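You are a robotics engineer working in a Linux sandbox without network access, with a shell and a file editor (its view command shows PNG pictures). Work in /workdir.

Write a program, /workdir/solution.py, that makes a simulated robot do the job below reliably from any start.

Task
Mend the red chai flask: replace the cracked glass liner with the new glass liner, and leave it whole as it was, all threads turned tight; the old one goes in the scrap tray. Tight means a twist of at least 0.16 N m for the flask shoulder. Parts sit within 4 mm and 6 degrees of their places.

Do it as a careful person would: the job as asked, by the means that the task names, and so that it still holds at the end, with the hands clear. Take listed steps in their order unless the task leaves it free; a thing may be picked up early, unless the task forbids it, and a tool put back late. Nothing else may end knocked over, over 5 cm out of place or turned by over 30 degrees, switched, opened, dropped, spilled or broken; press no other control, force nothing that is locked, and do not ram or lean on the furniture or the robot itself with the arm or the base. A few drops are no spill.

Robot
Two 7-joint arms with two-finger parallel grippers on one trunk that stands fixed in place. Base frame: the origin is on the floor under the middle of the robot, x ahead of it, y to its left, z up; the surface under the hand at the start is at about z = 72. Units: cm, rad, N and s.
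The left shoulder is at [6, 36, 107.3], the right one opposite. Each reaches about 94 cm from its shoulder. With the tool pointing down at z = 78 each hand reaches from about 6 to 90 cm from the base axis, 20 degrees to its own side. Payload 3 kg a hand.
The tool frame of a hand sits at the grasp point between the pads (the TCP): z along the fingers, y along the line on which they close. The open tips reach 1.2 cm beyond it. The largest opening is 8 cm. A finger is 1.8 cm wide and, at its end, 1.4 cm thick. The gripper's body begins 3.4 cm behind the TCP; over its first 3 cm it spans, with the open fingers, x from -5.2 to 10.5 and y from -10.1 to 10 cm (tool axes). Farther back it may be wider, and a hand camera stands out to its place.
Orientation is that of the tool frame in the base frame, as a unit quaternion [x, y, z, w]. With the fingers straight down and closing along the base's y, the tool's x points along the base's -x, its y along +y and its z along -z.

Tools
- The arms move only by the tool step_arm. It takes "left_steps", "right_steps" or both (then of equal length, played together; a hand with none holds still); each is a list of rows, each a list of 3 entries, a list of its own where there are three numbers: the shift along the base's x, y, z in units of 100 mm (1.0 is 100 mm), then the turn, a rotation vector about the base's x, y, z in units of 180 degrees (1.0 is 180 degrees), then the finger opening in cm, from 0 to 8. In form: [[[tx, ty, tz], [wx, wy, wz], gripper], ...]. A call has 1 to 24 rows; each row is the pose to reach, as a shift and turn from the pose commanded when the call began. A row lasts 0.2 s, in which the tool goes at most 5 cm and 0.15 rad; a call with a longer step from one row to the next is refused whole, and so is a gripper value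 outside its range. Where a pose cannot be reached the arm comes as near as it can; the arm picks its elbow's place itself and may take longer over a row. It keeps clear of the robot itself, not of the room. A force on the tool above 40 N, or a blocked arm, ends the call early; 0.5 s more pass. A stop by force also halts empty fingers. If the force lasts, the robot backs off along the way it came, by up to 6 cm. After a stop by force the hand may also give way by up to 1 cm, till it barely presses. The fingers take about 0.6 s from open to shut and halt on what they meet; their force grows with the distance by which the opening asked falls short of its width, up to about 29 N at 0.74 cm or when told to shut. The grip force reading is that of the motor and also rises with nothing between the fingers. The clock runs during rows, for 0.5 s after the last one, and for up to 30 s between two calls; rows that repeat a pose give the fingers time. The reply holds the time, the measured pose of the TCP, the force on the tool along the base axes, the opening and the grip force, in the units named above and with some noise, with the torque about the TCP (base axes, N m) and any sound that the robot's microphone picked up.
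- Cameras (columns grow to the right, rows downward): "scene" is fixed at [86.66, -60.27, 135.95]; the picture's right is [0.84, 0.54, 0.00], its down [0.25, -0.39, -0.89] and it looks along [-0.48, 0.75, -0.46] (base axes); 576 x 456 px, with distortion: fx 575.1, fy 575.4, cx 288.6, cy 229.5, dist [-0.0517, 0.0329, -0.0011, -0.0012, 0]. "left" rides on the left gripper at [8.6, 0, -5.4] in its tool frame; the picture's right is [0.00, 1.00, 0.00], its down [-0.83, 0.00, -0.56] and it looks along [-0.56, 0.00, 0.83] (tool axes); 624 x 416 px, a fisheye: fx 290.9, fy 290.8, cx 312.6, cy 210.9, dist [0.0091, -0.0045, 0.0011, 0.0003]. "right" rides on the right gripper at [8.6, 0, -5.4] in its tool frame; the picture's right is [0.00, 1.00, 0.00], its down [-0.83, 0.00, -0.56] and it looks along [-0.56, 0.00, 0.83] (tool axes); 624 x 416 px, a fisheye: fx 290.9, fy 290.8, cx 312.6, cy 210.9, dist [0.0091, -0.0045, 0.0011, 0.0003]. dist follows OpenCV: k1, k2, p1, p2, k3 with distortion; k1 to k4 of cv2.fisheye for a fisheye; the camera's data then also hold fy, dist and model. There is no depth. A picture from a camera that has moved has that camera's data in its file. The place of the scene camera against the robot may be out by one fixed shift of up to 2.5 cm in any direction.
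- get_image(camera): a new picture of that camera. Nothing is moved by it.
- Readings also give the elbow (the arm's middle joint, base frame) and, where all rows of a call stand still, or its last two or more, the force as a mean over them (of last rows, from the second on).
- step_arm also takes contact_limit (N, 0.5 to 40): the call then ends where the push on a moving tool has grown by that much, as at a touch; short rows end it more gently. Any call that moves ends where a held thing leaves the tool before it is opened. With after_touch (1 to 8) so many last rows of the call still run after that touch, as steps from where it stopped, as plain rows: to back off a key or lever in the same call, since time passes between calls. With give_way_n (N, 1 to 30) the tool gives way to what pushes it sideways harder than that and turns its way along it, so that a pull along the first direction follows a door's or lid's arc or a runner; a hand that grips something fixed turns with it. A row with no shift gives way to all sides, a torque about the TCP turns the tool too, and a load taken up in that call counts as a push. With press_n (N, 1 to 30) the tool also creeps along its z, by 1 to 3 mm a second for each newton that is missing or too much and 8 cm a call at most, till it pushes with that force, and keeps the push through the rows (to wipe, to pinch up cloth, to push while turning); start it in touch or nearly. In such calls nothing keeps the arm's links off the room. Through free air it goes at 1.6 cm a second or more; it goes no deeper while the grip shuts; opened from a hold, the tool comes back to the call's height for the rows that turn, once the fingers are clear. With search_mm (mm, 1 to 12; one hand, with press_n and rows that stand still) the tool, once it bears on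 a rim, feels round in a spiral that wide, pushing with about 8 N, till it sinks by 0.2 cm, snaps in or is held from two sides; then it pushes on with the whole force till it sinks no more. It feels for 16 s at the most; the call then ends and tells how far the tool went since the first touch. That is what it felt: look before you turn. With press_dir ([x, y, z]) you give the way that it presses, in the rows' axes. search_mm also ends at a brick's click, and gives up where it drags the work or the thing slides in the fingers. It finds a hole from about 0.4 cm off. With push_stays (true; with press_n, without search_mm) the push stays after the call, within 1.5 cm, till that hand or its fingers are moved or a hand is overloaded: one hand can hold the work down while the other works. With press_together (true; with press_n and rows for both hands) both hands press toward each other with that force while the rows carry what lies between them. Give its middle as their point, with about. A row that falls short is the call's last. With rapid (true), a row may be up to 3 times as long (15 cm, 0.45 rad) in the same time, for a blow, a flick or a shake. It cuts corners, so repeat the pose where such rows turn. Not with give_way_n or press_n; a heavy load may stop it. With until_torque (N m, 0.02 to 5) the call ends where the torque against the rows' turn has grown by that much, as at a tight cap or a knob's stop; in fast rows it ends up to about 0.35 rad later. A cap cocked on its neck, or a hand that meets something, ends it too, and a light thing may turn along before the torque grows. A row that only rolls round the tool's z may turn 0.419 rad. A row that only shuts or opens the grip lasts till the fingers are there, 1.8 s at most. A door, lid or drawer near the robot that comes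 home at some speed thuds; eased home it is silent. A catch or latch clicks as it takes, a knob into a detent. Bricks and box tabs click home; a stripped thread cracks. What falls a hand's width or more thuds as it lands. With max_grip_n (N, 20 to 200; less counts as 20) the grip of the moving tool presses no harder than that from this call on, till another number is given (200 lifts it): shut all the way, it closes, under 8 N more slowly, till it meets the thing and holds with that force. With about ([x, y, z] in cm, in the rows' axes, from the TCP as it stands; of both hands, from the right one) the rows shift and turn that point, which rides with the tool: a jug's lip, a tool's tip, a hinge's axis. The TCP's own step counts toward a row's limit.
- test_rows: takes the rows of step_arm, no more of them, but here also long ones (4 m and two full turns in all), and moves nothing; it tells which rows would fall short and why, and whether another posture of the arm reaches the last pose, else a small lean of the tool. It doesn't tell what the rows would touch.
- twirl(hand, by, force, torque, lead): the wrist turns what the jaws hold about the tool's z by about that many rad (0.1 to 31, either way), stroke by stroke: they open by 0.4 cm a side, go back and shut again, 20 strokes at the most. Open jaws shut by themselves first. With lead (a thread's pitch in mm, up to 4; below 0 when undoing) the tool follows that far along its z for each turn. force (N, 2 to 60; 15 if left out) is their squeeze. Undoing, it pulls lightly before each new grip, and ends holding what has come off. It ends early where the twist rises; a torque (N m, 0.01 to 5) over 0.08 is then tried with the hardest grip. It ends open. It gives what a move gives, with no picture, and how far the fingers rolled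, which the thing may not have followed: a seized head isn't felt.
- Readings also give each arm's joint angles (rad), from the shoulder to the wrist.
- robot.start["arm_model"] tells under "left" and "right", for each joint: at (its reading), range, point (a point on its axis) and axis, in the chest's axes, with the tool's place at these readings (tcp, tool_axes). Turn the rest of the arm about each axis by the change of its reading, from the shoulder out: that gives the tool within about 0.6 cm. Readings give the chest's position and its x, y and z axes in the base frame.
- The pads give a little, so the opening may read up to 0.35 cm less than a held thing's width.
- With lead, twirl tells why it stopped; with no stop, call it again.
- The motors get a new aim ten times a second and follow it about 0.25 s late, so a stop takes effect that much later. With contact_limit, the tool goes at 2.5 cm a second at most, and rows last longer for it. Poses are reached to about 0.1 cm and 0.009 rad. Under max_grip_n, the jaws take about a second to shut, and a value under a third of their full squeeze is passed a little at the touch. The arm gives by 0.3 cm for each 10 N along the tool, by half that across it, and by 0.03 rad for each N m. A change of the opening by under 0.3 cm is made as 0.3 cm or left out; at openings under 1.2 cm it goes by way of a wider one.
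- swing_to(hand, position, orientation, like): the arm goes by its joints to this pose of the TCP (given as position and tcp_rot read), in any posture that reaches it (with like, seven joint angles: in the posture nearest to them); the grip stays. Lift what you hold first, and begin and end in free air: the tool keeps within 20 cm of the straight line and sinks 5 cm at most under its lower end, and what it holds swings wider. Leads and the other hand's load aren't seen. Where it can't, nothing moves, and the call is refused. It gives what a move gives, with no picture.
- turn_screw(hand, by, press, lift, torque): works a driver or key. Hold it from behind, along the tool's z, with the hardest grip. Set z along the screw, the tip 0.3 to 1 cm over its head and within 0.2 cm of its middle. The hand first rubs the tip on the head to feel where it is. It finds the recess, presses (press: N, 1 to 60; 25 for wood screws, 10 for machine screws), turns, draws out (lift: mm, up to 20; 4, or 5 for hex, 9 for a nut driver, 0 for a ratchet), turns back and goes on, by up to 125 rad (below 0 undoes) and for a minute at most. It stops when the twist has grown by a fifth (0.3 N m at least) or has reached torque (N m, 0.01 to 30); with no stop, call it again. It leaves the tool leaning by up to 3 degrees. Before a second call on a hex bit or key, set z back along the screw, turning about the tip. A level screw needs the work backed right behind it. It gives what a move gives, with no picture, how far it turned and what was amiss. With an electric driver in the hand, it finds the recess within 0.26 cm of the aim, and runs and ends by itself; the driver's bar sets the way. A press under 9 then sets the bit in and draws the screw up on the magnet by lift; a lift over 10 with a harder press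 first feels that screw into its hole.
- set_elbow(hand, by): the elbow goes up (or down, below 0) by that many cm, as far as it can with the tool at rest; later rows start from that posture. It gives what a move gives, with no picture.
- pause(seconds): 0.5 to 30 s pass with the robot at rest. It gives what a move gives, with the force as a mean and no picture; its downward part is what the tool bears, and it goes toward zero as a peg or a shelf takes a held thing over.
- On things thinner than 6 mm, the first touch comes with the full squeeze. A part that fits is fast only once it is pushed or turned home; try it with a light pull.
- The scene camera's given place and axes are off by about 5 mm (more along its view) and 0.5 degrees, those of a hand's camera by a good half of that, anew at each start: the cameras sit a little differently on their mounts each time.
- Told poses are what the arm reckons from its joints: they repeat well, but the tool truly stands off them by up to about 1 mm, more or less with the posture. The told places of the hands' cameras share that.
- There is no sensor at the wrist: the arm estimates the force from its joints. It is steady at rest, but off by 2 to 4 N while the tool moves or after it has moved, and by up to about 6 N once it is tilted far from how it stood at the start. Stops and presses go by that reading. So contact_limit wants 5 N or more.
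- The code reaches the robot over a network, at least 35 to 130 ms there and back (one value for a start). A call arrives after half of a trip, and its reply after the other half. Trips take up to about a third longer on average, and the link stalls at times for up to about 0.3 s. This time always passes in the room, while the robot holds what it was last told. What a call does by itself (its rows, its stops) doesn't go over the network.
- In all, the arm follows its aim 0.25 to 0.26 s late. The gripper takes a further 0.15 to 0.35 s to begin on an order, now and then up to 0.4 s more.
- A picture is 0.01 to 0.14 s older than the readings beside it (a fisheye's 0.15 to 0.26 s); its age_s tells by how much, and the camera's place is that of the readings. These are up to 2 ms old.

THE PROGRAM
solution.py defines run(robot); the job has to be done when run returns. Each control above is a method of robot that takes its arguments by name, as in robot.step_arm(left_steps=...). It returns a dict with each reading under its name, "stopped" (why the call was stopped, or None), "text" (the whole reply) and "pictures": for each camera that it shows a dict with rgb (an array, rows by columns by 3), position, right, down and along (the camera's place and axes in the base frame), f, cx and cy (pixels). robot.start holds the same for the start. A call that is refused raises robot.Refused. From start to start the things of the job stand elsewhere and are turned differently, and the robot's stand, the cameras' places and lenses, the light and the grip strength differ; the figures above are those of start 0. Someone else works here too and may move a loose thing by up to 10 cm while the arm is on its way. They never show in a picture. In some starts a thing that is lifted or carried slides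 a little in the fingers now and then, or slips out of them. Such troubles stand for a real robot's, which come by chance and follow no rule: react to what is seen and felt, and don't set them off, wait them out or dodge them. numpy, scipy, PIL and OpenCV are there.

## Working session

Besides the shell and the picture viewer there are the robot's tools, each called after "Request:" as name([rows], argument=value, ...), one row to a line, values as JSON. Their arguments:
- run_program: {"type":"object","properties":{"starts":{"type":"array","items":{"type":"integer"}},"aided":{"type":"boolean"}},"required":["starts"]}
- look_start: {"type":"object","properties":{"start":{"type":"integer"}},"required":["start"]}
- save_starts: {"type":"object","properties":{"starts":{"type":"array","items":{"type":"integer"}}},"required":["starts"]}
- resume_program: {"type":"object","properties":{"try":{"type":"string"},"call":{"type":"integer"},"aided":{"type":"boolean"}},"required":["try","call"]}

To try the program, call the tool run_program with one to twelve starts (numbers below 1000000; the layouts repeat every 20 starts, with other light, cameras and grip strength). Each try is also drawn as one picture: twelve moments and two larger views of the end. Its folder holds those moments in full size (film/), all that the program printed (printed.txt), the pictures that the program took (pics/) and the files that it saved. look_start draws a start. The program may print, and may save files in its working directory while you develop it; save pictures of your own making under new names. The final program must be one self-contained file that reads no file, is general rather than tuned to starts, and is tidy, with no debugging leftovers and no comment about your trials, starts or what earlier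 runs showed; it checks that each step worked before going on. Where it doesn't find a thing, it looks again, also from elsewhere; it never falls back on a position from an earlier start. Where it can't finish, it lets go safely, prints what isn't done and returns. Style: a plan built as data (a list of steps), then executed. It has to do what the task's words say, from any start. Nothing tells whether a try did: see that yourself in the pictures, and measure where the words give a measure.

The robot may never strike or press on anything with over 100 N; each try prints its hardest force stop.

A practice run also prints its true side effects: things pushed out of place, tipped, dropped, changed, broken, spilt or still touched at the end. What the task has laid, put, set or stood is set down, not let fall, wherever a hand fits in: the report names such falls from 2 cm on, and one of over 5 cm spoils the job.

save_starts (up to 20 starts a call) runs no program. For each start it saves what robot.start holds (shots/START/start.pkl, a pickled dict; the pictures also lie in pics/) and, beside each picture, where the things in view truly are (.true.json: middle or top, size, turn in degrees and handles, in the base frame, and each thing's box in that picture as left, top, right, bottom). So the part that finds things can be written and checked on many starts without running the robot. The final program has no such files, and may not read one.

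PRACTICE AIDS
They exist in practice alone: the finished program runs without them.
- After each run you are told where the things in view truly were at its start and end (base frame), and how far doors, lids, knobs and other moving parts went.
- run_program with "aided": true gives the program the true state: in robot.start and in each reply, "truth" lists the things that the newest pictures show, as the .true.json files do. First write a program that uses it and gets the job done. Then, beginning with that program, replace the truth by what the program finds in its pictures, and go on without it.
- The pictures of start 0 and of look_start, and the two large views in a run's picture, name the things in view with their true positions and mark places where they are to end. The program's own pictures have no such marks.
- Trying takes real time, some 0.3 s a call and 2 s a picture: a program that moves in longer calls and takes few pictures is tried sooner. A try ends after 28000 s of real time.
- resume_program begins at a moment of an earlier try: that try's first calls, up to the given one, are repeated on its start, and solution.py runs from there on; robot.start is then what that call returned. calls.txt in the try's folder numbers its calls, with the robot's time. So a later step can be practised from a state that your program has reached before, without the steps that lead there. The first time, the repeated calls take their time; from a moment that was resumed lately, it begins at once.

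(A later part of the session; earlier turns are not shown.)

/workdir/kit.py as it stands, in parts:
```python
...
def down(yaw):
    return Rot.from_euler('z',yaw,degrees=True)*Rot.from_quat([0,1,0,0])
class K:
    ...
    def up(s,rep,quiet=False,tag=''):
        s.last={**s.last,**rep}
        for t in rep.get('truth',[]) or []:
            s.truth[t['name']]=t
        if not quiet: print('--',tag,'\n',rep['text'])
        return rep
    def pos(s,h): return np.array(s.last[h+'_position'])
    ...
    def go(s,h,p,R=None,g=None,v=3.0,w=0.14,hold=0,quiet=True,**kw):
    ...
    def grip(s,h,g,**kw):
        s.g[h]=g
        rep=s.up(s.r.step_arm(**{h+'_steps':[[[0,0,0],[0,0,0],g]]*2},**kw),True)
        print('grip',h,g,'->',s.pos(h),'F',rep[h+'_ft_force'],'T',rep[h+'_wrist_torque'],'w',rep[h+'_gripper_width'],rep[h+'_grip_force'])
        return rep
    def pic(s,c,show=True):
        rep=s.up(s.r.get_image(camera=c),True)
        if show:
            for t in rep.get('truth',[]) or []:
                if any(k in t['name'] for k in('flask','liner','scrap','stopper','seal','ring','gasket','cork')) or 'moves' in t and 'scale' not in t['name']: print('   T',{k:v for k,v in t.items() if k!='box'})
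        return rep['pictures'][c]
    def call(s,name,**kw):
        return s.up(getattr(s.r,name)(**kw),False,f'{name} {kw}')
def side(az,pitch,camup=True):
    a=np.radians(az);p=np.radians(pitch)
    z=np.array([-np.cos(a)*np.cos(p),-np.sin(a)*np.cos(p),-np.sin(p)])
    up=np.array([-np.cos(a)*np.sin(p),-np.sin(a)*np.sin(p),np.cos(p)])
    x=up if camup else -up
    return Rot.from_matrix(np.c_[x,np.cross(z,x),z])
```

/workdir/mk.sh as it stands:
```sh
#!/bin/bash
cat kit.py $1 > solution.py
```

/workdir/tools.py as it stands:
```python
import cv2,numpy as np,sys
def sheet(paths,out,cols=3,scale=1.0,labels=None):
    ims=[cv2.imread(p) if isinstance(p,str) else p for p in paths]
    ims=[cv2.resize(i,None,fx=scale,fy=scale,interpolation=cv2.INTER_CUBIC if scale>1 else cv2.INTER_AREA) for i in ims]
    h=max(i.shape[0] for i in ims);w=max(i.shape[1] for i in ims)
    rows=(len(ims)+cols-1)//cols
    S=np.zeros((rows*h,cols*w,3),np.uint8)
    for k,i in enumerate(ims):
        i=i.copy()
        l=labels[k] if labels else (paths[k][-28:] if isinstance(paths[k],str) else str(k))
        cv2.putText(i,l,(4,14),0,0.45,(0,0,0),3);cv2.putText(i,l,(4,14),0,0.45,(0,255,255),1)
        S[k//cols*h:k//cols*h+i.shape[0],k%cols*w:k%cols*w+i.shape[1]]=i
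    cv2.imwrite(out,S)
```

Request:
resume_program(try="005_start15", call=16, aided=true)

```text
start 15: the program ran to its end; ended at 118 s after 16 calls; force stops 0; side effects: cf cup is still touched; picture: runs/006_start15/film.png
truly, at the start (base frame, cm): new glass liner middle [42.3, 9.3, 80.6], turned 93.0 degrees; flask shoulder middle [54.5, 13.0, 88.3], turned -90.0 degrees; red flask cup middle [54.5, 13.0, 91.8], turned -90.0 degrees; scrap top [49.4, 27.7, 72.4], turned -76.0 degrees; flask casing middle [54.5, 11.0, 79.0], turned -90.0 degrees; kitchen scale tare button middle [68.9, -16.0, 73.9], slid to -0.0 (shut 0.0, open 0.2); serving spoon middle [81.0, 5.0, 73.1], turned 180.0 degrees; ladle middle [81.0, 15.0, 76.4], turned 180.0 degrees; kitchen scale middle [77.5, -10.5, 72.9], turned -90.0 degrees
truly, at the end (base frame, cm): new glass liner middle [42.3, 9.3, 80.6], turned 93.0 degrees; seal ring middle [54.4, 13.0, 89.5], turned -89.0 degrees; flask shoulder middle [54.5, 27.0, 101.7], turned 146.0 degrees; red flask cup middle [54.5, 27.0, 105.2], turned 151.0 degrees; cracked glass liner middle [54.4, 13.0, 81.2], turned -89.0 degrees; scrap top [49.4, 27.7, 72.4], turned -76.0 degrees; flask casing middle [54.4, 11.0, 79.0], turned -89.0 degrees; kitchen scale tare button middle [68.9, -16.0, 73.9], slid to -0.0 (shut 0.0, open 0.2); serving spoon middle [81.0, 5.0, 73.1], turned 180.0 degrees; ladle middle [81.0, 15.0, 76.4], turned 180.0 degrees; kitchen scale middle [77.5, -10.5, 72.9], turned -90.0 degrees; scrap tray middle [49.4, 27.7, 73.7], turned -76.0 degrees; groundnut bowl middle [72.5, -30.0, 75.4], turned 180.0 degrees; pestle middle [92.5, -12.0, 73.9], turned -85.0 degrees
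truly, parts that move: kitchen scale tare button slides from 0 (shut) to 2 (open) mm: -0 at the start, -0 to -0 on the way, -0 at the end
89.5], 'size': [4.5, 4.3, 1.3], 'yaw': -89.0, 'tilt': 0, 'foot_top_z': [88.9, 90.2]}
   T {'name': 'flask shoulder', 'centre': [54.5, 27.0, 101.7], 'size': [7.5, 7.3, 7.4], 'yaw': 146.0, 'tilt': 0, 'foot_top_z': [98.0, 105.5]}
   T {'name': 'red flask cup', 'centre': [54.5, 27.1, 105.2], 'size': [6.2, 6.2, 5.9], 'yaw': 151.0, 'tilt': 0, 'foot_top_z': [102.2, 108.2]}
   T {'name': 'cracked glass liner', 'centre': [54.4, 13.0, 81.2], 'size': [5.8, 5.5, 17.2], 'yaw': -89.0, 'tilt': 0, 'foot_top_z': [72.6, 89.8]}
   T {'name': 'scrap', 'top': [49.4, 27.7, 72.4], 'size': [10.4, 19.4], 'yaw': -76.0}
   T {'name': 'flask casing', 'centre': [54.4, 11.0, 79.0], 'size': [11.2, 7.2, 14.0], 'yaw': -89.0, 'tilt': 0, 'foot_top_z': [72.0, 86.0]}
   T {'name': 'scrap tray', 'centre': [49.4, 27.7, 73.7], 'size': [11.0, 20.0, 3.5], 'yaw': -76.0, 'tilt': 0, 'foot_top_z': [72.0, 75.5]}
grip right 4 -> [54.52  6.28 79.52] F [4.2, -4.3, 2.3] T [-0.19, 0.07, 0.51] w 4.03 0.1
go right [54.39 -0.96 81.  ] -> [54.38 -0.98 80.96] F [5.3, -2.8, 2.3] T [-0.2, 0.28, 0.48] w 4.03 0.1 q [0.274, 0.682, 0.093, 2.077, 1.777, 1.152, 0.375]
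go right [54.39 -0.96 90.  ] -> [54.41 -0.94 90.  ] F [5.0, -4.3, 2.0] T [-0.35, 0.2, 0.44] w 4.03 0.1 q [0.264, 0.454, 0.11, 2.176, 1.737, 1.127, 0.517]
   T {'name': 'new glass liner', 'centre': [42.3, 9.3, 80.6], 'size': [5.8, 5.5, 17.2], 'yaw': 93.0, 'tilt': 0, 'foot_top_z': [72.0, 89.2]}
   T {'name': 'seal ring', 'centre': [54.4, 13.0, 89.5], 'size': [4.5, 4.3, 1.3], 'yaw': -89.0, 'tilt': 0, 'foot_top_z': [88.9, 90.2]}
   T {'name': 'flask shoulder', 'centre': [54.5, 27.0, 101.7], 'size': [7.5, 7.3, 7.4], 'yaw': 146.0, 'tilt': 0, 'foot_top_z': [98.0, 105.5]}
   T {'name': 'red flask cup', 'centre': [54.4, 27.0, 105.2], 'size': [6.2, 6.2, 5.9], 'yaw': 151.0, 'tilt': 0, 'foot_top_z': [102.2, 108.2]}
   T {'name': 'cracked glass liner', 'centre': [54.4, 13.0, 81.2], 'size': [5.8, 5.5, 17.2], 'yaw': -89.0, 'tilt': 0, 'foot_top_z': [72.6, 89.8]}
   T {'name': 'scrap', 'top': [49.4, 27.7, 72.4], 'size': [10.4, 19.4], 'yaw': -76.0}
   T {'name': 'flask casing', 'centre': [54.4, 11.0, 79.0], 'size': [11.2, 7.2, 14.0], 'yaw': -89.0, 'tilt': 0, 'foot_top_z': [72.0, 86.0]}
   T {'name': 'scrap tray', 'centre': [49.4, 27.7, 73.7], 'size': [11.0, 20.0, 3.5], 'yaw': -76.0, 'tilt': 0, 'foot_top_z': [72.0, 75.5]}
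go right [54.39 -0.96 94.  ] -> [54.42 -0.96 94.06] F [5.9, -5.5, 2.7] T [-0.3, -0.08, 0.6] w 4.03 0.0 q [0.152, 0.553, 0.141, 2.164, 1.855, 1.553, 0.394]
```

```bash
cd /workdir; grep -v "^   T\|chest\|elbow" runs/006_start15/printed.txt | cut -c1-220| head -50; python3 -c "
from tools import *
import glob
sheet(sorted(glob.glob('runs/006_start15/pics/*.png'))[-7:],'tmp/a.png',3,1)"
```

```text
-- pause {'seconds': 1} 
 time_s: 104.6
left_position: [54.4, 13.03, 93.83]
left_tcp_rot: [0.125, 0.992, 0.004, -0.002]
left_ft_force: [-0.3, 0.5, -1.0]
left_mean force: [-0.31, 0.44, -0.96]
left_wrist_torque: [-0.14, -0.02, 0.01]
left_gripper_width: 6.11
left_grip_force: 28.8
left_joint angles: [0.23, 0.154, 0.215, 2.25, -0.058, 0.75, 0.234]
right_position: [54.52, 6.29, 79.52]
right_tcp_rot: [0.56, 0.561, 0.43, -0.433]
right_ft_force: [4.4, -4.3, 2.2]
right_mean force: [4.26, -4.31, 2.22]
right_wrist_torque: [-0.18, 0.05, 0.52]
right_gripper_width: 1.15
right_grip_force: 28.9
right_joint angles: [0.368, 0.778, 0.136, 1.943, 1.866, 1.065, 0.389]
go left [54.39 13.04 95.83] -> [54.38 13.01 95.84] F [-0.6, 0.9, -1.6] T [-0.1, -0.08, -0.04] w 6.11 28.8 q [0.229, 0.119, 0.218, 2.236, -0.044, 0.798, 0.225]
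go left [ 54.39  13.04 100.83] -> [ 54.35  13.06 100.8 ] F [-1.2, 0.1, -0.9] T [-0.05, -0.09, -0.1] w 6.11 29.0 q [0.225, 0.04, 0.22, 2.192, -0.017, 0.918, 0.204]
go left [ 54.39  27.04 105.83] -> [ 54.39  27.05 105.83] F [-0.8, 1.3, -1.2] T [-0.16, -0.04, 0.06] w 6.11 29.0 q [0.096, -0.148, 0.087, 2.272, 0.009, 1.019, 0.178]
-- pause {'seconds': 1} 
 time_s: 111.8
left_position: [54.4, 27.06, 105.85]
left_tcp_rot: [-0.001, 1.0, -0.001, 0.001]
left_ft_force: [-1.1, 0.8, -0.4]
left_mean force: [-0.91, 0.75, -0.58]
left_wrist_torque: [-0.18, -0.11, 0.09]
left_gripper_width: 6.11
left_grip_force: 28.7
left_joint angles: [0.094, -0.152, 0.084, 2.278, 0.016, 1.014, 0.173]
right_position: [54.52, 6.28, 79.52]
right_tcp_rot: [0.56, 0.561, 0.43, -0.433]
right_ft_force: [4.1, -4.4, 2.3]
right_mean force: [4.1, -4.45, 2.29]
right_wrist_torque: [-0.2, 0.04, 0.52]
right_gripper_width: 1.15
right_grip_force: 29.4
right_joint angles: [0.368, 0.778, 0.136, 1.943, 1.864, 1.065, 0.391]
grip right 4 -> [54.52  6.28 79.52] F [4.2, -4.3, 2.3] T [-0.19, 0.07, 0.51] w 4.03 0.1
go right [54.39 -0.96 81.  ] -> [54.38 -0.98 80.96] F [5.3, -2.8, 2.3] T [-0.2, 0.28, 0.48] w 4.03 0.1 q [0.274, 0.682, 0.093, 2.077, 1.777, 1.152, 0.375]
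go right [54.39 -0.96 90.  ] -> [54.41 -0.94 90.  ] F [5.0, -4.3, 2.0] T [-0.35, 0.2, 0.44] w 4.03 0.1 q [0.264, 0.454, 0.11, 2.176, 1.737, 1.127, 0.517]
go right [54.39 -0.96 94.  ] -> [54.42 -0.96 94.06] F [5.9, -5.5, 2.7] T [-0.3, -0.08, 0.6] w 4.03 0.0 q [0.152, 0.553, 0.141, 2.164, 1.855, 1.553, 0.394]
```

View /workdir/tmp/a.png

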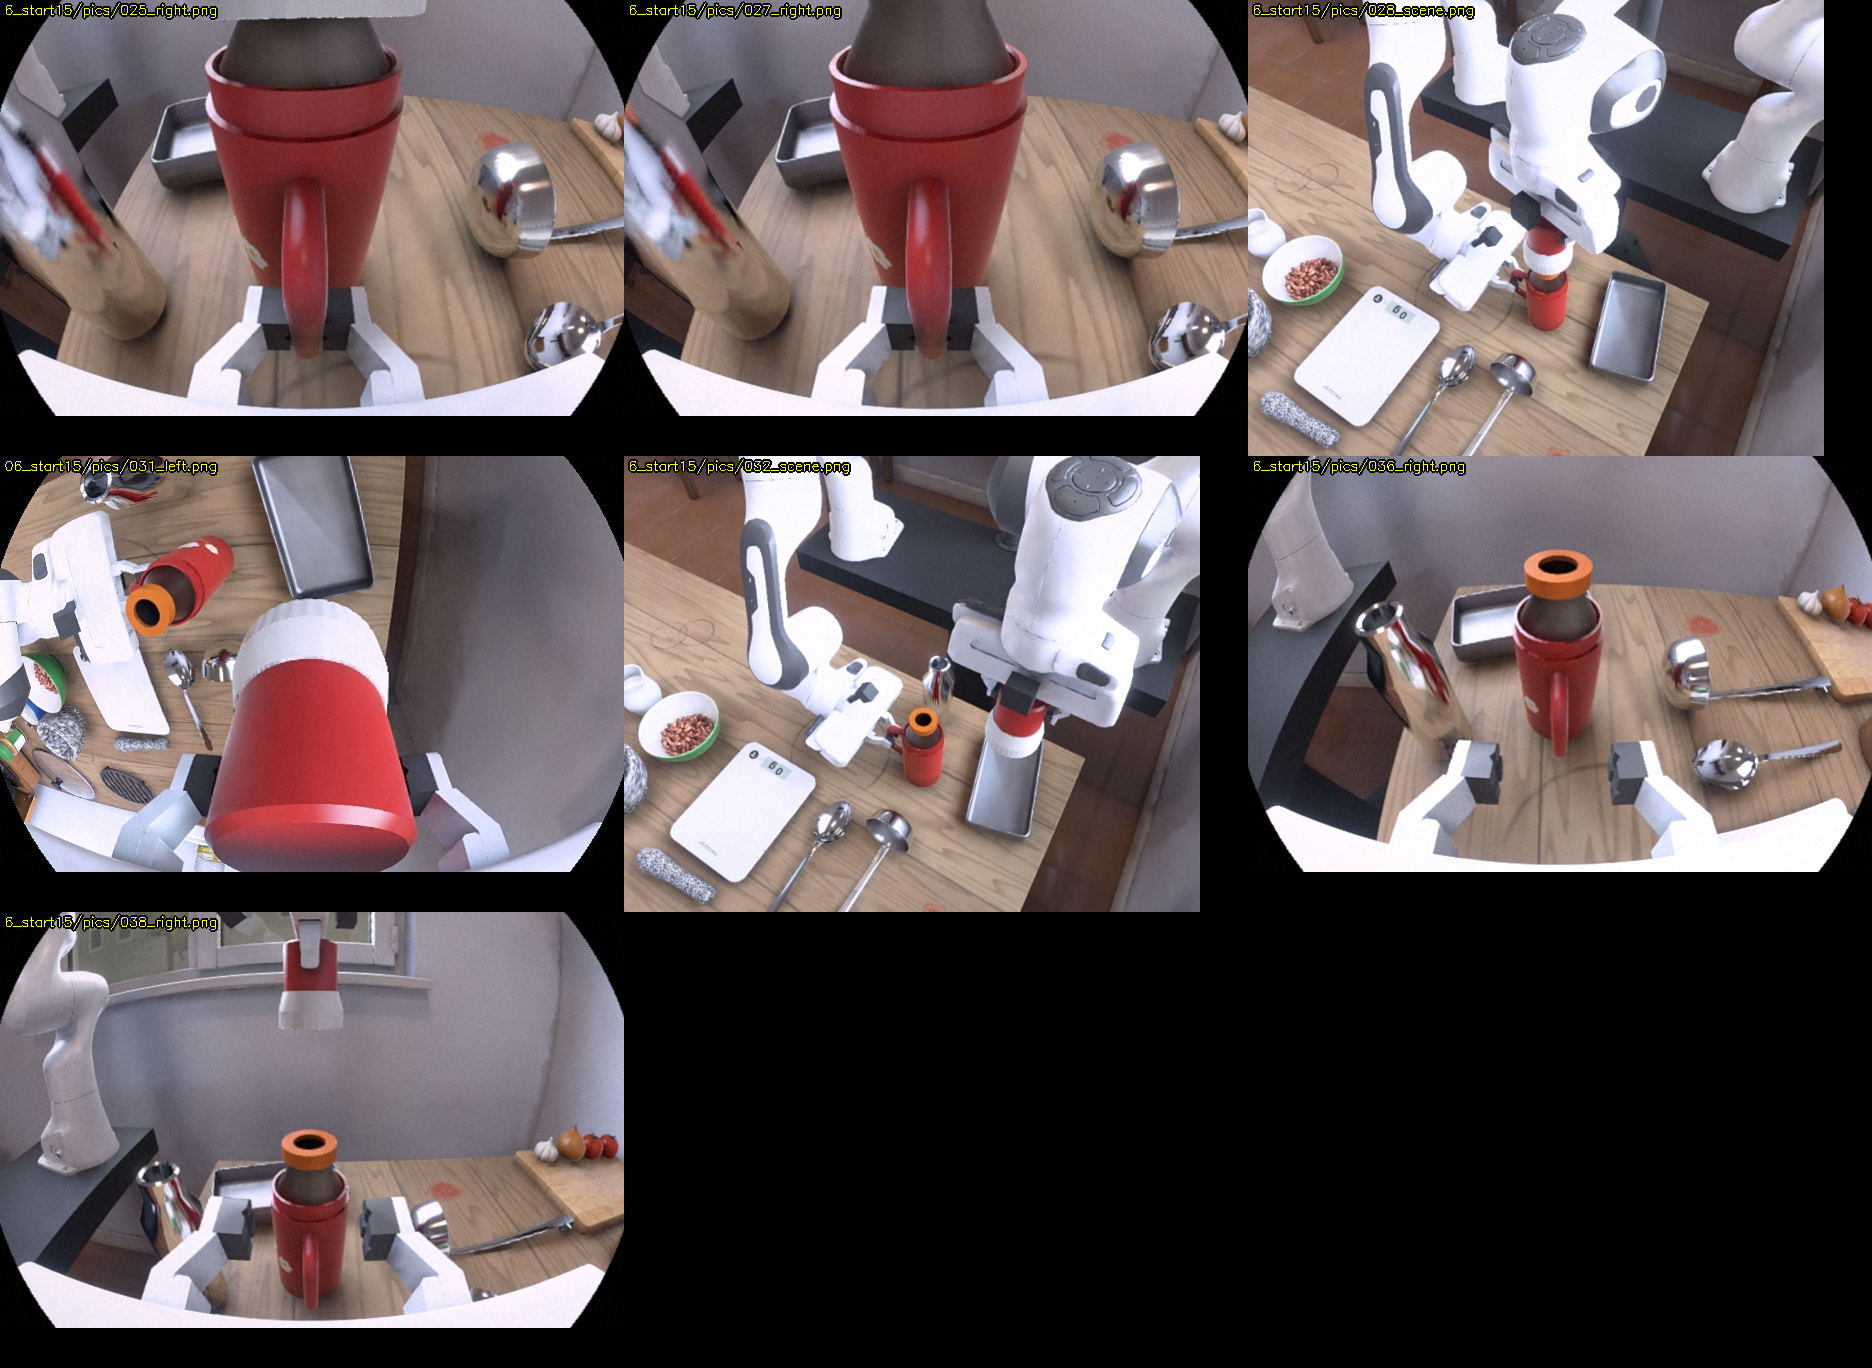

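```bash
cd /workdir; cat > e5.py <<'E'
def run(robot):
    k=K(robot)
    k.g={'left':0,'right':4}
    c=np.array([54.4,13.0])
    k.go('left',[70,30,100],down(0),v=2)
    k.go('left',[70,30,81],down(0),v=2)
    k.go('left',[70,30,79],down(0),v=0.5,contact_limit=6)
    k.grip('left',8)
    k.go('left',[70,30,100],down(0),v=3)
    k.go('left',[c[0],c[1],100],down(0),v=3,g=6)
    k.pic('left')
    k.go('left',[c[0],c[1],90.0],down(0),v=1.5)
    k.pic('left',False)
    k.pic('right',False)
    k.grip('left',4.2,max_grip_n=20)
    k.call('pause',seconds=1)
    k.go('left',[c[0],c[1],91.0],down(0),v=0.25)
    k.pic('right')
    k.go('left',[c[0],c[1],94.0],down(0),v=0.5)
    k.call('pause',seconds=1)
    k.pic('right')
    k.pic('left',False)
E
./mk.sh e5.py
```

```text
(no output)
```

Request:
resume_program(try="006_start15", call=32, aided=true)

```text
start 15: the program ran to its end; ended at 141 s after 18 calls; force stops 0; side effects: cf seal is still touched; picture: runs/007_start15/film.png
truly, at the start (base frame, cm): new glass liner middle [42.3, 9.3, 80.6], turned 93.0 degrees; flask shoulder middle [54.5, 13.0, 88.3], turned -90.0 degrees; red flask cup middle [54.5, 13.0, 91.8], turned -90.0 degrees; scrap top [49.4, 27.7, 72.4], turned -76.0 degrees; flask casing middle [54.5, 11.0, 79.0], turned -90.0 degrees; kitchen scale tare button middle [68.9, -16.0, 73.9], slid to -0.0 (shut 0.0, open 0.2); serving spoon middle [81.0, 5.0, 73.1], turned 180.0 degrees; ladle middle [81.0, 15.0, 76.4], turned 180.0 degrees; kitchen scale middle [77.5, -10.5, 72.9], turned -90.0 degrees
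truly, at the end (base frame, cm): new glass liner middle [42.3, 9.3, 80.6], turned 93.0 degrees; seal ring middle [54.4, 13.0, 93.5], turned -89.0 degrees; flask shoulder middle [70.1, 29.9, 75.7], turned 146.0 degrees; red flask cup middle [70.1, 29.9, 79.2], turned 151.0 degrees; cracked glass liner middle [54.4, 13.0, 81.2], turned -89.0 degrees; scrap top [49.4, 27.7, 72.4], turned -76.0 degrees; flask casing middle [54.4, 11.0, 79.0], turned -89.0 degrees; scrap tray middle [49.4, 27.7, 73.7], turned -76.0 degrees; ladle middle [81.0, 15.0, 76.4], turned 180.0 degrees; kitchen scale tare button middle [68.9, -16.0, 73.9], slid to -0.0 (shut 0.0, open 0.2); serving spoon middle [81.0, 5.0, 73.1], turned 180.0 degrees; kitchen scale middle [77.5, -10.5, 72.9], turned -90.0 degrees; groundnut bowl middle [72.5, -30.0, 75.4], turned 180.0 degrees; pestle middle [92.5, -12.0, 73.9], turned -85.0 degrees
truly, parts that move: kitchen scale tare button slides from 0 (shut) to 2 (open) mm: -0 at the start, -0 to -0 on the way, -0 at the end
[54.4, 13.0, 81.2], 'size': [5.8, 5.5, 17.2], 'yaw': -89.0, 'tilt': 0, 'foot_top_z': [72.6, 89.8]}
   T {'name': 'scrap', 'top': [49.4, 27.7, 72.4], 'size': [10.4, 19.4], 'yaw': -76.0}
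   T {'name': 'flask casing', 'centre': [54.4, 11.0, 79.0], 'size': [11.2, 7.2, 14.0], 'yaw': -89.0, 'tilt': 0, 'foot_top_z': [72.0, 86.0]}
   T {'name': 'scrap tray', 'centre': [49.4, 27.7, 73.7], 'size': [11.0, 20.0, 3.5], 'yaw': -76.0, 'tilt': 0, 'foot_top_z': [72.0, 75.5]}
go left [54.4 13.  94. ] -> [54.45 13.04 93.99] F [-1.7, 3.0, 0.2] T [-0.46, -0.13, 0.09] w 4.48 9.2 q [0.26, 0.147, 0.185, 2.255, -0.044, 0.742, 0.471]
-- pause {'seconds': 1} 
 time_s: 140.3
left_position: [54.4, 13.01, 94.01]
left_tcp_rot: [0.002, 1.0, 0.001, 0.002]
left_ft_force: [-1.5, 2.8, 0.4]
left_mean force: [-1.49, 2.86, 0.42]
left_wrist_torque: [-0.41, -0.11, 0.12]
left_gripper_width: 4.48
left_grip_force: 8.9
left_joint angles: [0.26, 0.147, 0.185, 2.255, -0.044, 0.74, 0.471]
left_elbow: [17.8, 31.3, 137.39]
right_position: [54.44, -0.98, 94.07]
right_tcp_rot: [-0.455, -0.455, -0.54, 0.542]
right_ft_force: [5.3, -4.8, 3.2]
right_mean force: [5.16, -4.77, 3.28]
right_wrist_torque: [-0.35, 0.0, 0.72]
right_gripper_width: 4.03
right_grip_force: 0.1
right_joint angles: [0.15, 0.552, 0.141, 2.164, 1.855, 1.553, 0.396]
right_elbow: [29.12, -31.3, 129.9]
chest position: [0.01, -0.01, 107.3]
chest axes: [[1.0, 0.0, 0.0], [0.0, 1.0, 0.0], [0.0, 0.0, 1.0]]
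   T {'name': 'new glass liner', 'centre': [42.3, 9.3, 80.6], 'size': [5.8, 5.5, 17.2], 'yaw': 93.0, 'tilt': 0, 'foot_top_z': [72.0, 89.2]}
   T {'name': 'seal ring', 'centre': [54.4, 13.0, 93.5], 'size': [4.5, 4.3, 1.3], 'yaw': -89.0, 'tilt': 1, 'foot_top_z': [92.8, 94.2]}
   T {'name': 'flask shoulder', 'centre': [70.1, 29.9, 75.7], 'size': [7.5, 7.3, 7.4], 'yaw': 146.0, 'tilt': 0, 'foot_top_z': [72.0, 79.4]}
   T {'name': 'red flask cup', 'centre': [70.1, 29.9, 79.2], 'size': [6.2, 6.2, 5.9], 'yaw': 151.0, 'tilt': 0, 'foot_top_z': [76.2, 82.1]}
   T {'name': 'cracked glass liner', 'centre': [54.4, 13.0, 81.2], 'size': [5.8, 5.5, 17.2], 'yaw': -89.0, 'tilt': 0, 'foot_top_z': [72.6, 89.8]}
   T {'name': 'scrap', 'top': [49.4, 27.7, 72.4], 'size': [10.4, 19.4], 'yaw': -76.0}
   T {'name': 'flask casing', 'centre': [54.4, 11.0, 79.0], 'size': [11.2, 7.2, 14.0], 'yaw': -89.0, 'tilt': 0, 'foot_top_z': [72.0, 86.0]}
   T {'name': 'scrap tray', 'centre': [49.4, 27.7, 73.7], 'size': [11.0, 20.0, 3.5], 'yaw': -76.0, 'tilt': 0, 'foot_top_z': [72.0, 75.5]}
```

```bash
cd /workdir; grep -v "^   T\|chest\|elbow\|^right" runs/007_start15/printed.txt | cut -c1-220| head -50; cat runs/007_start15/calls.txt | tr '\n' ';'; python3 -c "
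from tools import *
import glob
sheet(sorted(glob.glob('runs/007_start15/pics/*.png'))[-6:],'tmp/a.png',3,1)"
```

```text
go left [ 70  30 100] -> [69.96 30.07 99.92] F [-0.7, 3.0, -0.8] T [-0.38, -0.11, -0.04] w 6.11 28.7 q [0.052, 0.349, 0.044, 1.785, -0.017, 1.007, 0.105]
go left [70 30 81] -> [70.03 29.95 81.11] F [-1.7, 1.7, -1.5] T [-0.25, -0.21, 0.13] w 6.11 28.8 q [0.063, 0.653, 0.033, 1.841, -0.033, 0.649, 0.117]
STOPPED stopped in row 5 (left hand): the force on the tool changed by as much as was asked; the commanded pose now lies on the row's line, as far along as the tool got time_s: 124.5
left_position: [70.07, 29.94, 79.85]
left_tcp_rot: [-0.001, 1.0, 0.0, 0.0]
left_ft_force: [-1.9, 0.6, -0.4]
left_wrist_torque: [-0.2, -0.24, 0.05]
left_gripper_width: 6.11
left_grip_force: 28.9
left_joint angles: [0.063, 0.679, 0.031, 1.833, -0.035, 0.63, 0.119]
left joints allow a turn about the tool's z of: [4.363, -2.443]
stopped in row 5 (left hand): the force on the tool changed by as much as was asked; the commanded pose now lies on the row's line, as far along as the tool got
go left [70 30 79] -> [70.07 29.94 79.85] F [-1.9, 0.6, -0.4] T [-0.2, -0.24, 0.05] w 6.11 28.9 q [0.063, 0.679, 0.031, 1.833, -0.035, 0.63, 0.119]
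grip left 8 -> [70.07 29.94 79.85] F [-2.1, 0.5, -0.3] T [-0.21, -0.25, 0.06] w 8.0 0.1
go left [ 70  30 100] -> [69.92 30.06 99.98] F [-1.4, 0.4, -1.1] T [-0.1, -0.18, 0.12] w 8.0 0.0 q [0.054, 0.347, 0.044, 1.785, -0.017, 1.012, 0.099]
go left [ 54.4  13.  100. ] -> [54.4  12.97 99.99] F [-0.3, 2.2, -1.6] T [-0.26, -0.03, 0.07] w 6.02 0.1 q [0.258, 0.049, 0.188, 2.204, -0.017, 0.887, 0.456]
go left [54.4 13.  90. ] -> [54.43 12.98 90.09] F [-1.2, 2.5, 1.7] T [-0.22, -0.02, 0.09] w 6.02 0.0 q [0.265, 0.225, 0.178, 2.269, -0.068, 0.651, 0.489]
grip left 4.2 -> [54.44 12.98 90.04] F [-0.9, 1.1, 0.7] T [-0.11, -0.09, 0.16] w 4.48 8.5
-- pause {'seconds': 1} 
 time_s: 135.3
left_position: [54.44, 12.98, 90.04]
left_tcp_rot: [0.002, 1.0, -0.002, -0.003]
left_ft_force: [-0.8, 1.1, 0.7]
left_mean force: [-0.86, 1.13, 0.7]
left_wrist_torque: [-0.11, -0.09, 0.16]
left_gripper_width: 4.48
left_grip_force: 9.0
left_joint angles: [0.262, 0.227, 0.18, 2.265, -0.058, 0.656, 0.48]
go left [54.4 13.  91. ] -> [54.39 13.02 91.  ] F [-1.0, 1.9, -1.0] T [-0.26, -0.15, 0.02] w 4.48 8.5 q [0.264, 0.204, 0.178, 2.269, -0.061, 0.672, 0.492]
go left [54.4 13.  94. ] -> [54.45 13.04 93.99] F [-1.7, 3.0, 0.2] T [-0.46, -0.13, 0.09] w 4.48 9.2 q [0.26, 0.147, 0.185, 2.255, -0.044, 0.742, 0.471]
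-- pause {'seconds': 1} 
 time_s: 140.3
left_position: [54.4, 13.01, 94.01]
left_tcp_rot: [0.002, 1.0, 0.001, 0.002]
left_ft_force: [-1.5, 2.8, 0.4]
left_mean force: [-1.49, 2.86, 0.42]
left_wrist_torque: [-0.41, -0.11, 0.12]
left_gripper_width: 4.48
left_grip_force: 8.9
left_joint angles: [0.26, 0.147, 0.185, 2.255, -0.044, 0.74, 0.471]
1 3.0 s step_arm;2 5.1 s step_arm;3 5.2 s get_image;4 6.8 s step_arm;5 6.9 s get_image;6 9.1 s step_arm;7 9.2 s get_image;8 10.8 s step_arm;9 13.6 s step_arm;10 15.3 s step_arm;11 15.4 s get_image;12 17.4 s step_arm;13 31.2 s twirl;14 31.3 s get_image;15 31.4 s get_image;16 103.0 s twirl;17 104.6 s pause;18 106.2 s step_arm;19 106.3 s get_image;20 107.9 s step_arm;21 108.0 s get_image;22 108.1 s get_image;23 110.3 s step_arm;24 111.8 s pause;25 111.9 s get_image;26 112.0 s get_image;27 113.4 s step_arm;28 114.8 s step_arm;29 116.4 s step_arm;30 116.5 s get_image;31 117.9 s step_arm;32 118.0 s get_image;33 120.4 s step_arm;34 123.0 s step_arm;35 124.5 s step_arm;36 125.7 s step_arm;37 127.7 s step_arm;38 129.8 s step_arm;39 129.9 s get_image;40 131.9 s step_arm;41 132.0 s get_image;42 132.1 s get_image;43 133.7 s step_arm;44 135.3 s pause;45 136.7 s step_arm;46 136.8 s get_image;47 138.8 s step_arm;48 140.3 s pause;49 140.4 s get_image;50 140.5 s get_image;
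```

View /workdir/tmp/a.png

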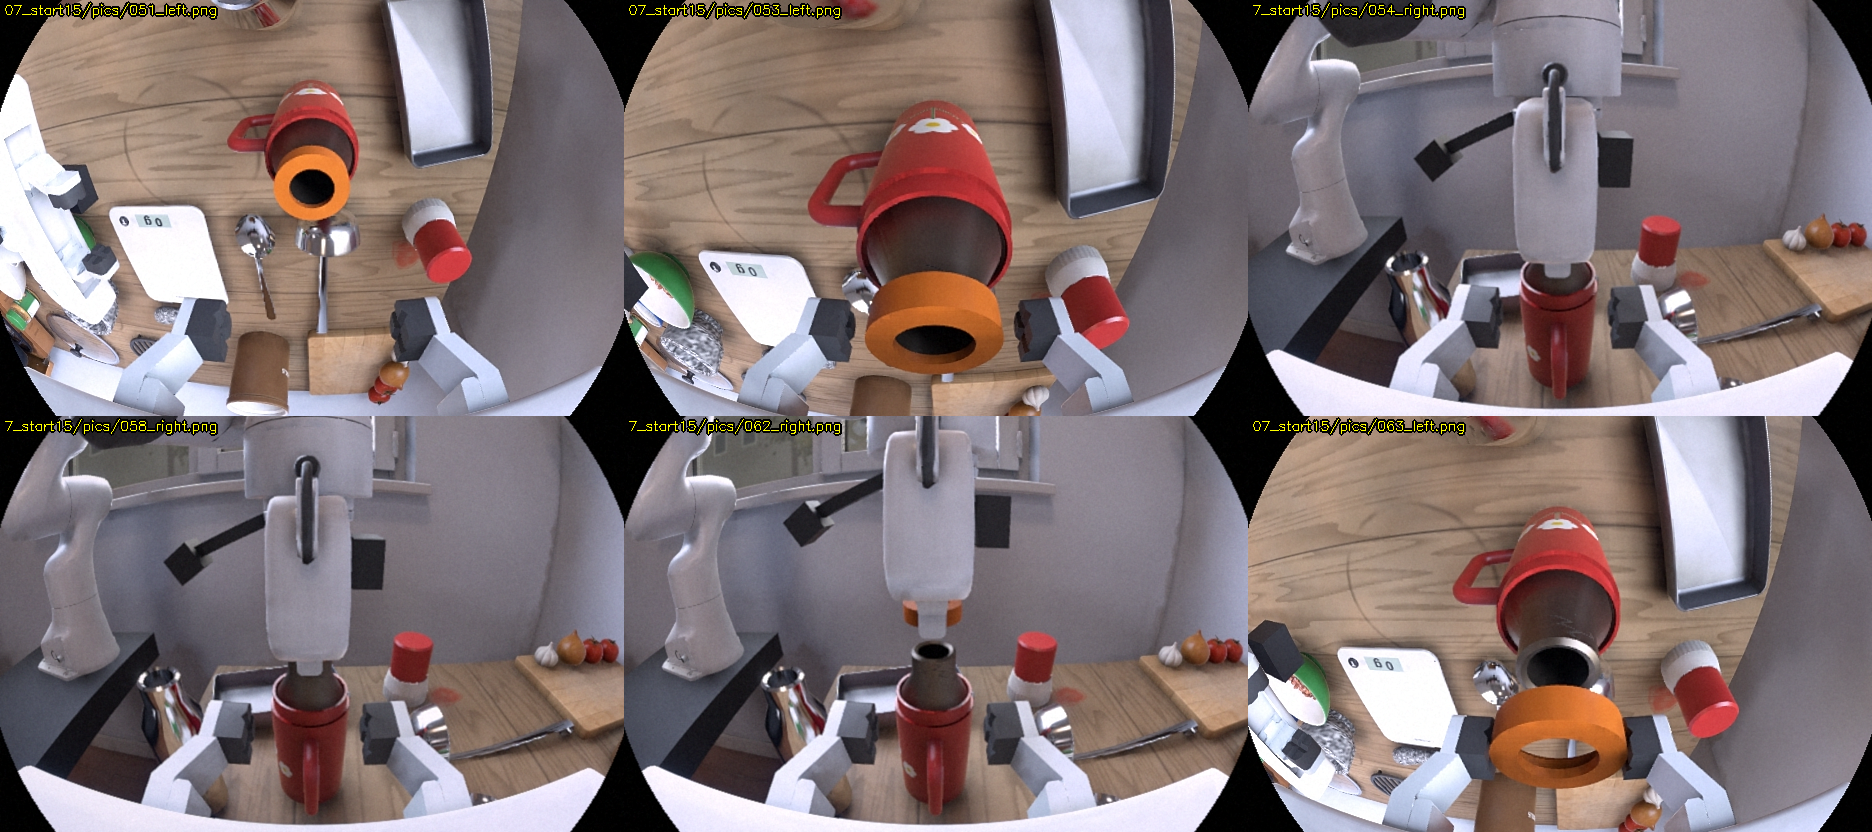

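```bash
cd /workdir; python3 - <<'E'
s=open('kit.py').read()
s=s.replace("if any(k in t['name'] for k in('flask','liner','scrap','stopper','seal','ring','gasket','cork')) or 'moves' in t and 'scale' not in t['name']: print('   T',{k:v for k,v in t.items() if k!='box'})",
"if not any(k in t['name'] for k in('scrap','scale','ladle','spoon','bowl','pestle','mortar','jug')): print('   T',t['name'],t.get('centre'),t.get('yaw'),'tilt',t.get('tilt'),t.get('foot_top_z'))")
s=s.replace("if not quiet: print('--',tag,'\\n',rep['text'])","if not quiet: print('--',tag,'|',' | '.join(l for l in rep['text'].split('\\n') if not any(w in l for w in('elbow','chest','joint ang'))))")
open('kit.py','w').write(s)
E
cat > e6.py <<'E'
def run(robot):
    k=K(robot)
    c=np.array(k.truth['red flask cup']['centre'])
    R=side(90,0,False)
    k.go('left',[c[0],c[1]+16,105],side(90,60,False))
    k.go('left',[c[0],c[1]+12,92],R)
    k.go('left',[c[0],c[1]+6,85.8],R)
    k.go('left',[c[0],c[1]+0.5,85.7],R,v=1)
    k.grip('left',0)
    k.go('right',[c[0],c[1],103],down(0))
    k.go('right',[c[0],c[1],92.5],down(0),v=1.5)
    k.grip('right',0)
    k.pic('scene')
    # turn slowly and log the torque
    p=k.pos('right')
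    for a in [1,2,3,4,6,8,12,16,24,40]:
        k.go('right',p,down(a),w=0.03,hold=2)
    k.pic('scene')
    k.call('twirl',hand='right',by=-15,force=25,lead=-3)
    k.pic('scene')
    k.g['right']=0
    k.go('right',k.pos('right')+[0,0,6],v=0.5)
    k.go('right',k.pos('right')+[8,0,2],down(0),v=2)
    k.pic('scene')
    k.pic('right')
E
./mk.sh e6.py
```

```text
(no output)
```

Request:
run_program(starts=[4], aided=true)

```text
start 4: the program ran to its end; ended at 51 s after 26 calls; force stops 0; side effects: cf shoulder is still touched; cf cup is still touched; picture: runs/008_start4/film.png
truly, at the start (base frame, cm): new glass liner middle [50.5, -22.6, 80.6], turned -39.0 degrees; flask shoulder middle [49.5, 3.0, 88.3], turned -90.0 degrees; red flask cup middle [49.5, 3.0, 91.8], turned -90.0 degrees; scrap top [56.2, 21.9, 72.4], turned -90.0 degrees; kitchen scale tare button middle [63.9, -26.0, 73.9], slid to -0.0 (shut 0.0, open 0.2); groundnut bowl middle [67.5, -40.0, 75.4], turned 180.0 degrees; kitchen scale middle [72.5, -20.5, 72.9], turned -90.0 degrees; mortar middle [82.5, -42.5, 76.5], turned 180.0 degrees; serving spoon middle [76.0, -5.0, 73.1], turned 180.0 degrees; milk jug middle [66.5, -56.5, 77.0], turned -80.0 degrees; pestle middle [87.5, -22.0, 73.9], turned -85.0 degrees; scrap tray middle [56.2, 21.9, 73.7], turned -90.0 degrees; flask casing middle [49.5, 1.0, 79.0], turned -90.0 degrees
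truly, at the end (base frame, cm): new glass liner middle [50.5, -22.6, 80.6], turned -39.0 degrees; flask stopper middle [49.5, 3.0, 92.3], turned -90.0 degrees; flask shoulder middle [49.5, 3.0, 88.3], turned -90.0 degrees; red flask cup middle [57.6, 3.0, 99.2], turned -107.0 degrees; scrap top [56.4, 22.3, 72.4], turned -92.0 degrees; flask casing middle [49.5, 1.0, 79.0], turned -90.0 degrees; ladle middle [76.0, 5.0, 76.4], turned 180.0 degrees; scrap tray middle [56.4, 22.3, 73.7], turned -92.0 degrees; serving spoon middle [76.0, -5.0, 73.1], turned 180.0 degrees; kitchen scale tare button middle [63.9, -26.0, 73.9], slid to -0.0 (shut 0.0, open 0.2); kitchen scale middle [72.5, -20.5, 72.9], turned -90.0 degrees
truly, parts that move: kitchen scale tare button slides from 0 (shut) to 2 (open) mm: -0 at the start, -0 to -0 on the way, -0 at the end
 0.775, 0.553]
go right [49.59  3.   92.53] -> [49.59  3.03 92.53] F [-0.7, -2.3, 1.8] T [0.31, 0.06, -0.07] w 6.16 37.9 q [0.37, 0.316, 0.37, 2.075, -0.161, 0.775, 0.422]
go right [49.59  3.   92.53] -> [49.56  3.01 92.53] F [1.1, -0.2, 0.4] T [0.05, -0.17, -0.06] w 6.16 37.9 q [0.333, 0.319, 0.408, 2.079, -0.18, 0.775, 0.155]
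   T new glass liner [50.5, -22.6, 80.6] -39.0 tilt 0 [72.0, 89.2]
   T flask shoulder [49.5, 2.9, 88.3] -90.0 tilt 0 [84.6, 92.0]
   T red flask cup [49.5, 2.9, 91.8] -50.0 tilt 0 [88.8, 94.7]
   T flask casing [49.5, 0.9, 79.0] -90.0 tilt 0 [72.0, 86.0]
-- twirl {'hand': 'right', 'by': -15, 'force': 25, 'lead': -3} | time_s: 45.8 | left_position: [49.51, 3.51, 85.67] | left_tcp_rot: [0.499, 0.501, -0.499, 0.501] | left_ft_force: [-0.8, -4.4, -0.1] | left_mean force: [-0.47, -4.45, 0.42] | left_wrist_torque: [0.12, 0.14, -0.1] | left_gripper_width: 7.24 | left_grip_force: 38.0 | right_position: [49.54, 3.01, 92.58] | right_tcp_rot: [-0.567, 0.824, 0.001, -0.001] | right_ft_force: [-1.6, -1.6, 0.4] | right_mean force: [-1.73, -1.94, 0.59] | right_wrist_torque: [0.04, -0.14, -0.12] | right_gripper_width: 7.8 | right_grip_force: 0.1 | fingers rolled: -0.506 | strokes: 2 | stopped: it turns too hard, or the strokes slip, at about 1.15 N m
   T new glass liner [50.5, -22.6, 80.6] -39.0 tilt 0 [72.0, 89.2]
   T flask shoulder [49.5, 3.0, 88.3] -90.0 tilt 0 [84.6, 92.0]
   T red flask cup [49.5, 3.0, 91.8] -38.0 tilt 0 [88.8, 94.7]
   T flask casing [49.5, 1.0, 79.0] -90.0 tilt 0 [72.0, 86.0]
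go right [49.54  3.01 98.58] -> [49.62  2.99 98.58] F [-0.4, -0.7, 1.1] T [0.08, -0.1, -0.23] w 6.12 38.3 q [0.243, 0.229, 0.508, 2.037, -0.136, 0.906, -0.38]
go right [ 57.62   2.99 100.58] -> [ 57.57   3.   100.55] F [-0.9, -2.0, 0.3] T [0.12, -0.05, 0.19] w 6.12 37.6 q [0.37, 0.375, 0.312, 1.752, -0.126, 1.042, 0.73]
   T new glass liner [50.5, -22.6, 80.6] -39.0 tilt 0 [72.0, 89.2]
   T flask stopper [49.5, 3.0, 92.3] -90.0 tilt 0 [90.6, 93.9]
   T flask shoulder [49.5, 3.0, 88.3] -90.0 tilt 0 [84.6, 92.0]
   T red flask cup [57.6, 3.0, 99.2] -107.0 tilt 1 [96.2, 102.2]
   T flask casing [49.5, 1.0, 79.0] -90.0 tilt 0 [72.0, 86.0]
   T new glass liner [50.5, -22.6, 80.6] -39.0 tilt 0 [72.0, 89.2]
   T flask stopper [49.5, 3.0, 92.3] -90.0 tilt 0 [90.6, 93.9]
   T flask shoulder [49.5, 3.0, 88.3] -90.0 tilt 0 [84.6, 92.0]
   T red flask cup [57.6, 3.0, 99.2] -107.0 tilt 1 [96.2, 102.2]
   T flask casing [49.5, 1.0, 79.0] -90.0 tilt 0 [72.0, 86.0]
```

```bash
cd /workdir; cut -c1-200 runs/008_start4/printed.txt | head -30; cat runs/008_start4/calls.txt | tr '\n' ';'; python3 -c "
from tools import *
import glob
sheet(sorted(glob.glob('runs/008_start4/pics/*.png'))[3:],'tmp/a.png',3,1)"
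```

```text
go left [ 49.5  19.  105. ] -> [ 49.48  19.03 105.  ] F [1.3, -2.2, 0.1] T [0.34, 0.09, -0.29] w 8.0 0.0 q [0.377, -0.26, -0.145, 2.47, 0.618, 0.899, -1.717]
go left [49.5 15.  92. ] -> [49.52 14.97 91.98] F [1.0, -5.3, -0.8] T [0.17, 0.02, -0.38] w 8.0 0.1 q [0.298, 0.403, -0.293, 2.405, 1.635, 1.67, -2.789]
go left [49.5  9.  85.8] -> [49.46  9.04 85.81] F [0.8, -5.1, 1.4] T [0.33, 0.07, -0.17] w 8.0 0.1 q [0.368, 0.583, -0.215, 2.318, 1.782, 1.635, -2.875]
go left [49.5  3.5 85.7] -> [49.52  3.5  85.67] F [-0.6, -5.0, 1.6] T [0.46, 0.08, -0.11] w 8.0 0.1 q [0.421, 0.599, -0.14, 2.278, 1.883, 1.564, -2.861]
grip left 0 -> [49.49  3.48 85.68] F [-0.8, -5.1, 0.6] T [0.4, 0.1, -0.04] w 7.24 38.5
go right [ 49.5   3.  103. ] -> [ 49.41   3.03 102.99] F [0.7, -1.2, 2.5] T [0.15, -0.06, 0.01] w 8.0 0.1 q [0.407, 0.155, 0.339, 1.99, -0.063, 1.007, 0.777]
go right [49.5  3.  92.5] -> [49.58  2.99 92.55] F [-1.0, -0.5, 1.5] T [-0.04, -0.09, -0.07] w 8.0 0.0 q [0.424, 0.311, 0.314, 2.077, -0.134, 0.775, 0.822]
grip right 0 -> [49.59  3.   92.53] F [-1.2, -0.7, 1.6] T [0.03, -0.11, -0.04] w 6.16 38.3
   T new glass liner [50.5, -22.6, 80.6] -39.0 tilt 0 [72.0, 89.2]
   T flask shoulder [49.5, 3.0, 88.3] -90.0 tilt 0 [84.6, 92.0]
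   T red flask cup [49.5, 3.0, 91.8] -90.0 tilt 0 [88.8, 94.7]
   T flask casing [49.5, 1.0, 79.0] -90.0 tilt 0 [72.0, 86.0]
go right [49.59  3.   92.53] -> [49.59  2.99 92.53] F [-2.1, -1.3, 2.0] T [0.05, -0.15, -0.24] w 6.16 38.0 q [0.422, 0.311, 0.316, 2.077, -0.136, 0.773, 0.808]
go right [49.59  3.   92.53] -> [49.59  2.99 92.53] F [-2.5, -0.9, 1.2] T [0.05, -0.1, -0.15] w 6.16 37.8 q [0.421, 0.311, 0.318, 2.077, -0.138, 0.773, 0.791]
go right [49.59  3.   92.53] -> [49.59  3.   92.53] F [-0.1, -2.3, 0.7] T [0.31, 0.05, -0.18] w 6.16 37.6 q [0.417, 0.311, 0.321, 2.077, -0.14, 0.773, 0.764]
go right [49.59  3.   92.53] -> [49.59  3.   92.53] F [0.0, -2.6, 1.0] T [0.38, 0.01, -0.19] w 6.16 38.0 q [0.415, 0.311, 0.323, 2.077, -0.14, 0.773, 0.759]
go right [49.59  3.   92.53] -> [49.59  3.   92.53] F [0.5, -0.7, 0.2] T [0.15, 0.13, -0.08] w 6.16 37.8 q [0.41, 0.312, 0.328, 2.077, -0.141, 0.773, 0.719]
go right [49.59  3.   92.53] -> [49.59  3.   92.53] F [0.5, 0.5, 0.8] T [0.18, 0.04, -0.11] w 6.16 38.1 q [0.407, 0.312, 0.333, 2.077, -0.143, 0.773, 0.688]
go right [49.59  3.   92.53] -> [49.59  3.01 92.53] F [-0.9, -2.4, 1.3] T [0.38, -0.08, 0.03] w 6.16 38.0 q [0.398, 0.314, 0.342, 2.077, -0.148, 0.775, 0.621]
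go right [49.59  3.   92.53] -> [49.59  3.01 92.53] F [-1.1, -0.8, 0.6] T [0.1, 0.03, -0.03] w 6.16 38.4 q [0.389, 0.314, 0.353, 2.077, -0.152, 0.775, 0.553]
go right [49.59  3.   92.53] -> [49.59  3.03 92.53] F [-0.7, -2.3, 1.8] T [0.31, 0.06, -0.07] w 6.16 37.9 q [0.37, 0.316, 0.37, 2.075, -0.161, 0.775, 0.422]
go right [49.59  3.   92.53] -> [49.56  3.01 92.53] F [1.1, -0.2, 0.4] T [0.05, -0.17, -0.06] w 6.16 37.9 q [0.333, 0.319, 0.408, 2.079, -0.18, 0.775, 0.155]
   T new glass liner [50.5, -22.6, 80.6] -39.0 tilt 0 [72.0, 89.2]
   T flask shoulder [49.5, 2.9, 88.3] -90.0 tilt 0 [84.6, 92.0]
   T red flask cup [49.5, 2.9, 91.8] -50.0 tilt 0 [88.8, 94.7]
   T flask casing [49.5, 0.9, 79.0] -90.0 tilt 0 [72.0, 86.0]
-- twirl {'hand': 'right', 'by': -15, 'force': 25, 'lead': -3} | time_s: 45.8 | left_position: [49.51, 3.51, 85.67] | left_tcp_rot: [0.499, 0.501, -0.499, 0.501] | left_ft_force: [-0.8, -4.4, -0.1] | 
   T new glass liner [50.5, -22.6, 80.6] -39.0 tilt 0 [72.0, 89.2]
   T flask shoulder [49.5, 3.0, 88.3] -90.0 tilt 0 [84.6, 92.0]
   T red flask cup [49.5, 3.0, 91.8] -38.0 tilt 0 [88.8, 94.7]
1 3.1 s step_arm;2 5.4 s step_arm;3 6.6 s step_arm;4 8.3 s step_arm;5 10.2 s step_arm;6 13.2 s step_arm;7 15.1 s step_arm;8 17.2 s step_arm;9 17.3 s get_image;10 18.4 s step_arm;11 19.6 s step_arm;12 20.8 s step_arm;13 22.0 s step_arm;14 23.3 s step_arm;15 24.7 s step_arm;16 26.3 s step_arm;17 27.9 s step_arm;18 29.8 s step_arm;19 32.8 s step_arm;20 32.9 s get_image;21 45.8 s twirl;22 45.8 s get_image;23 48.8 s step_arm;24 51.2 s step_arm;25 51.2 s get_image;26 51.3 s get_image;
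```

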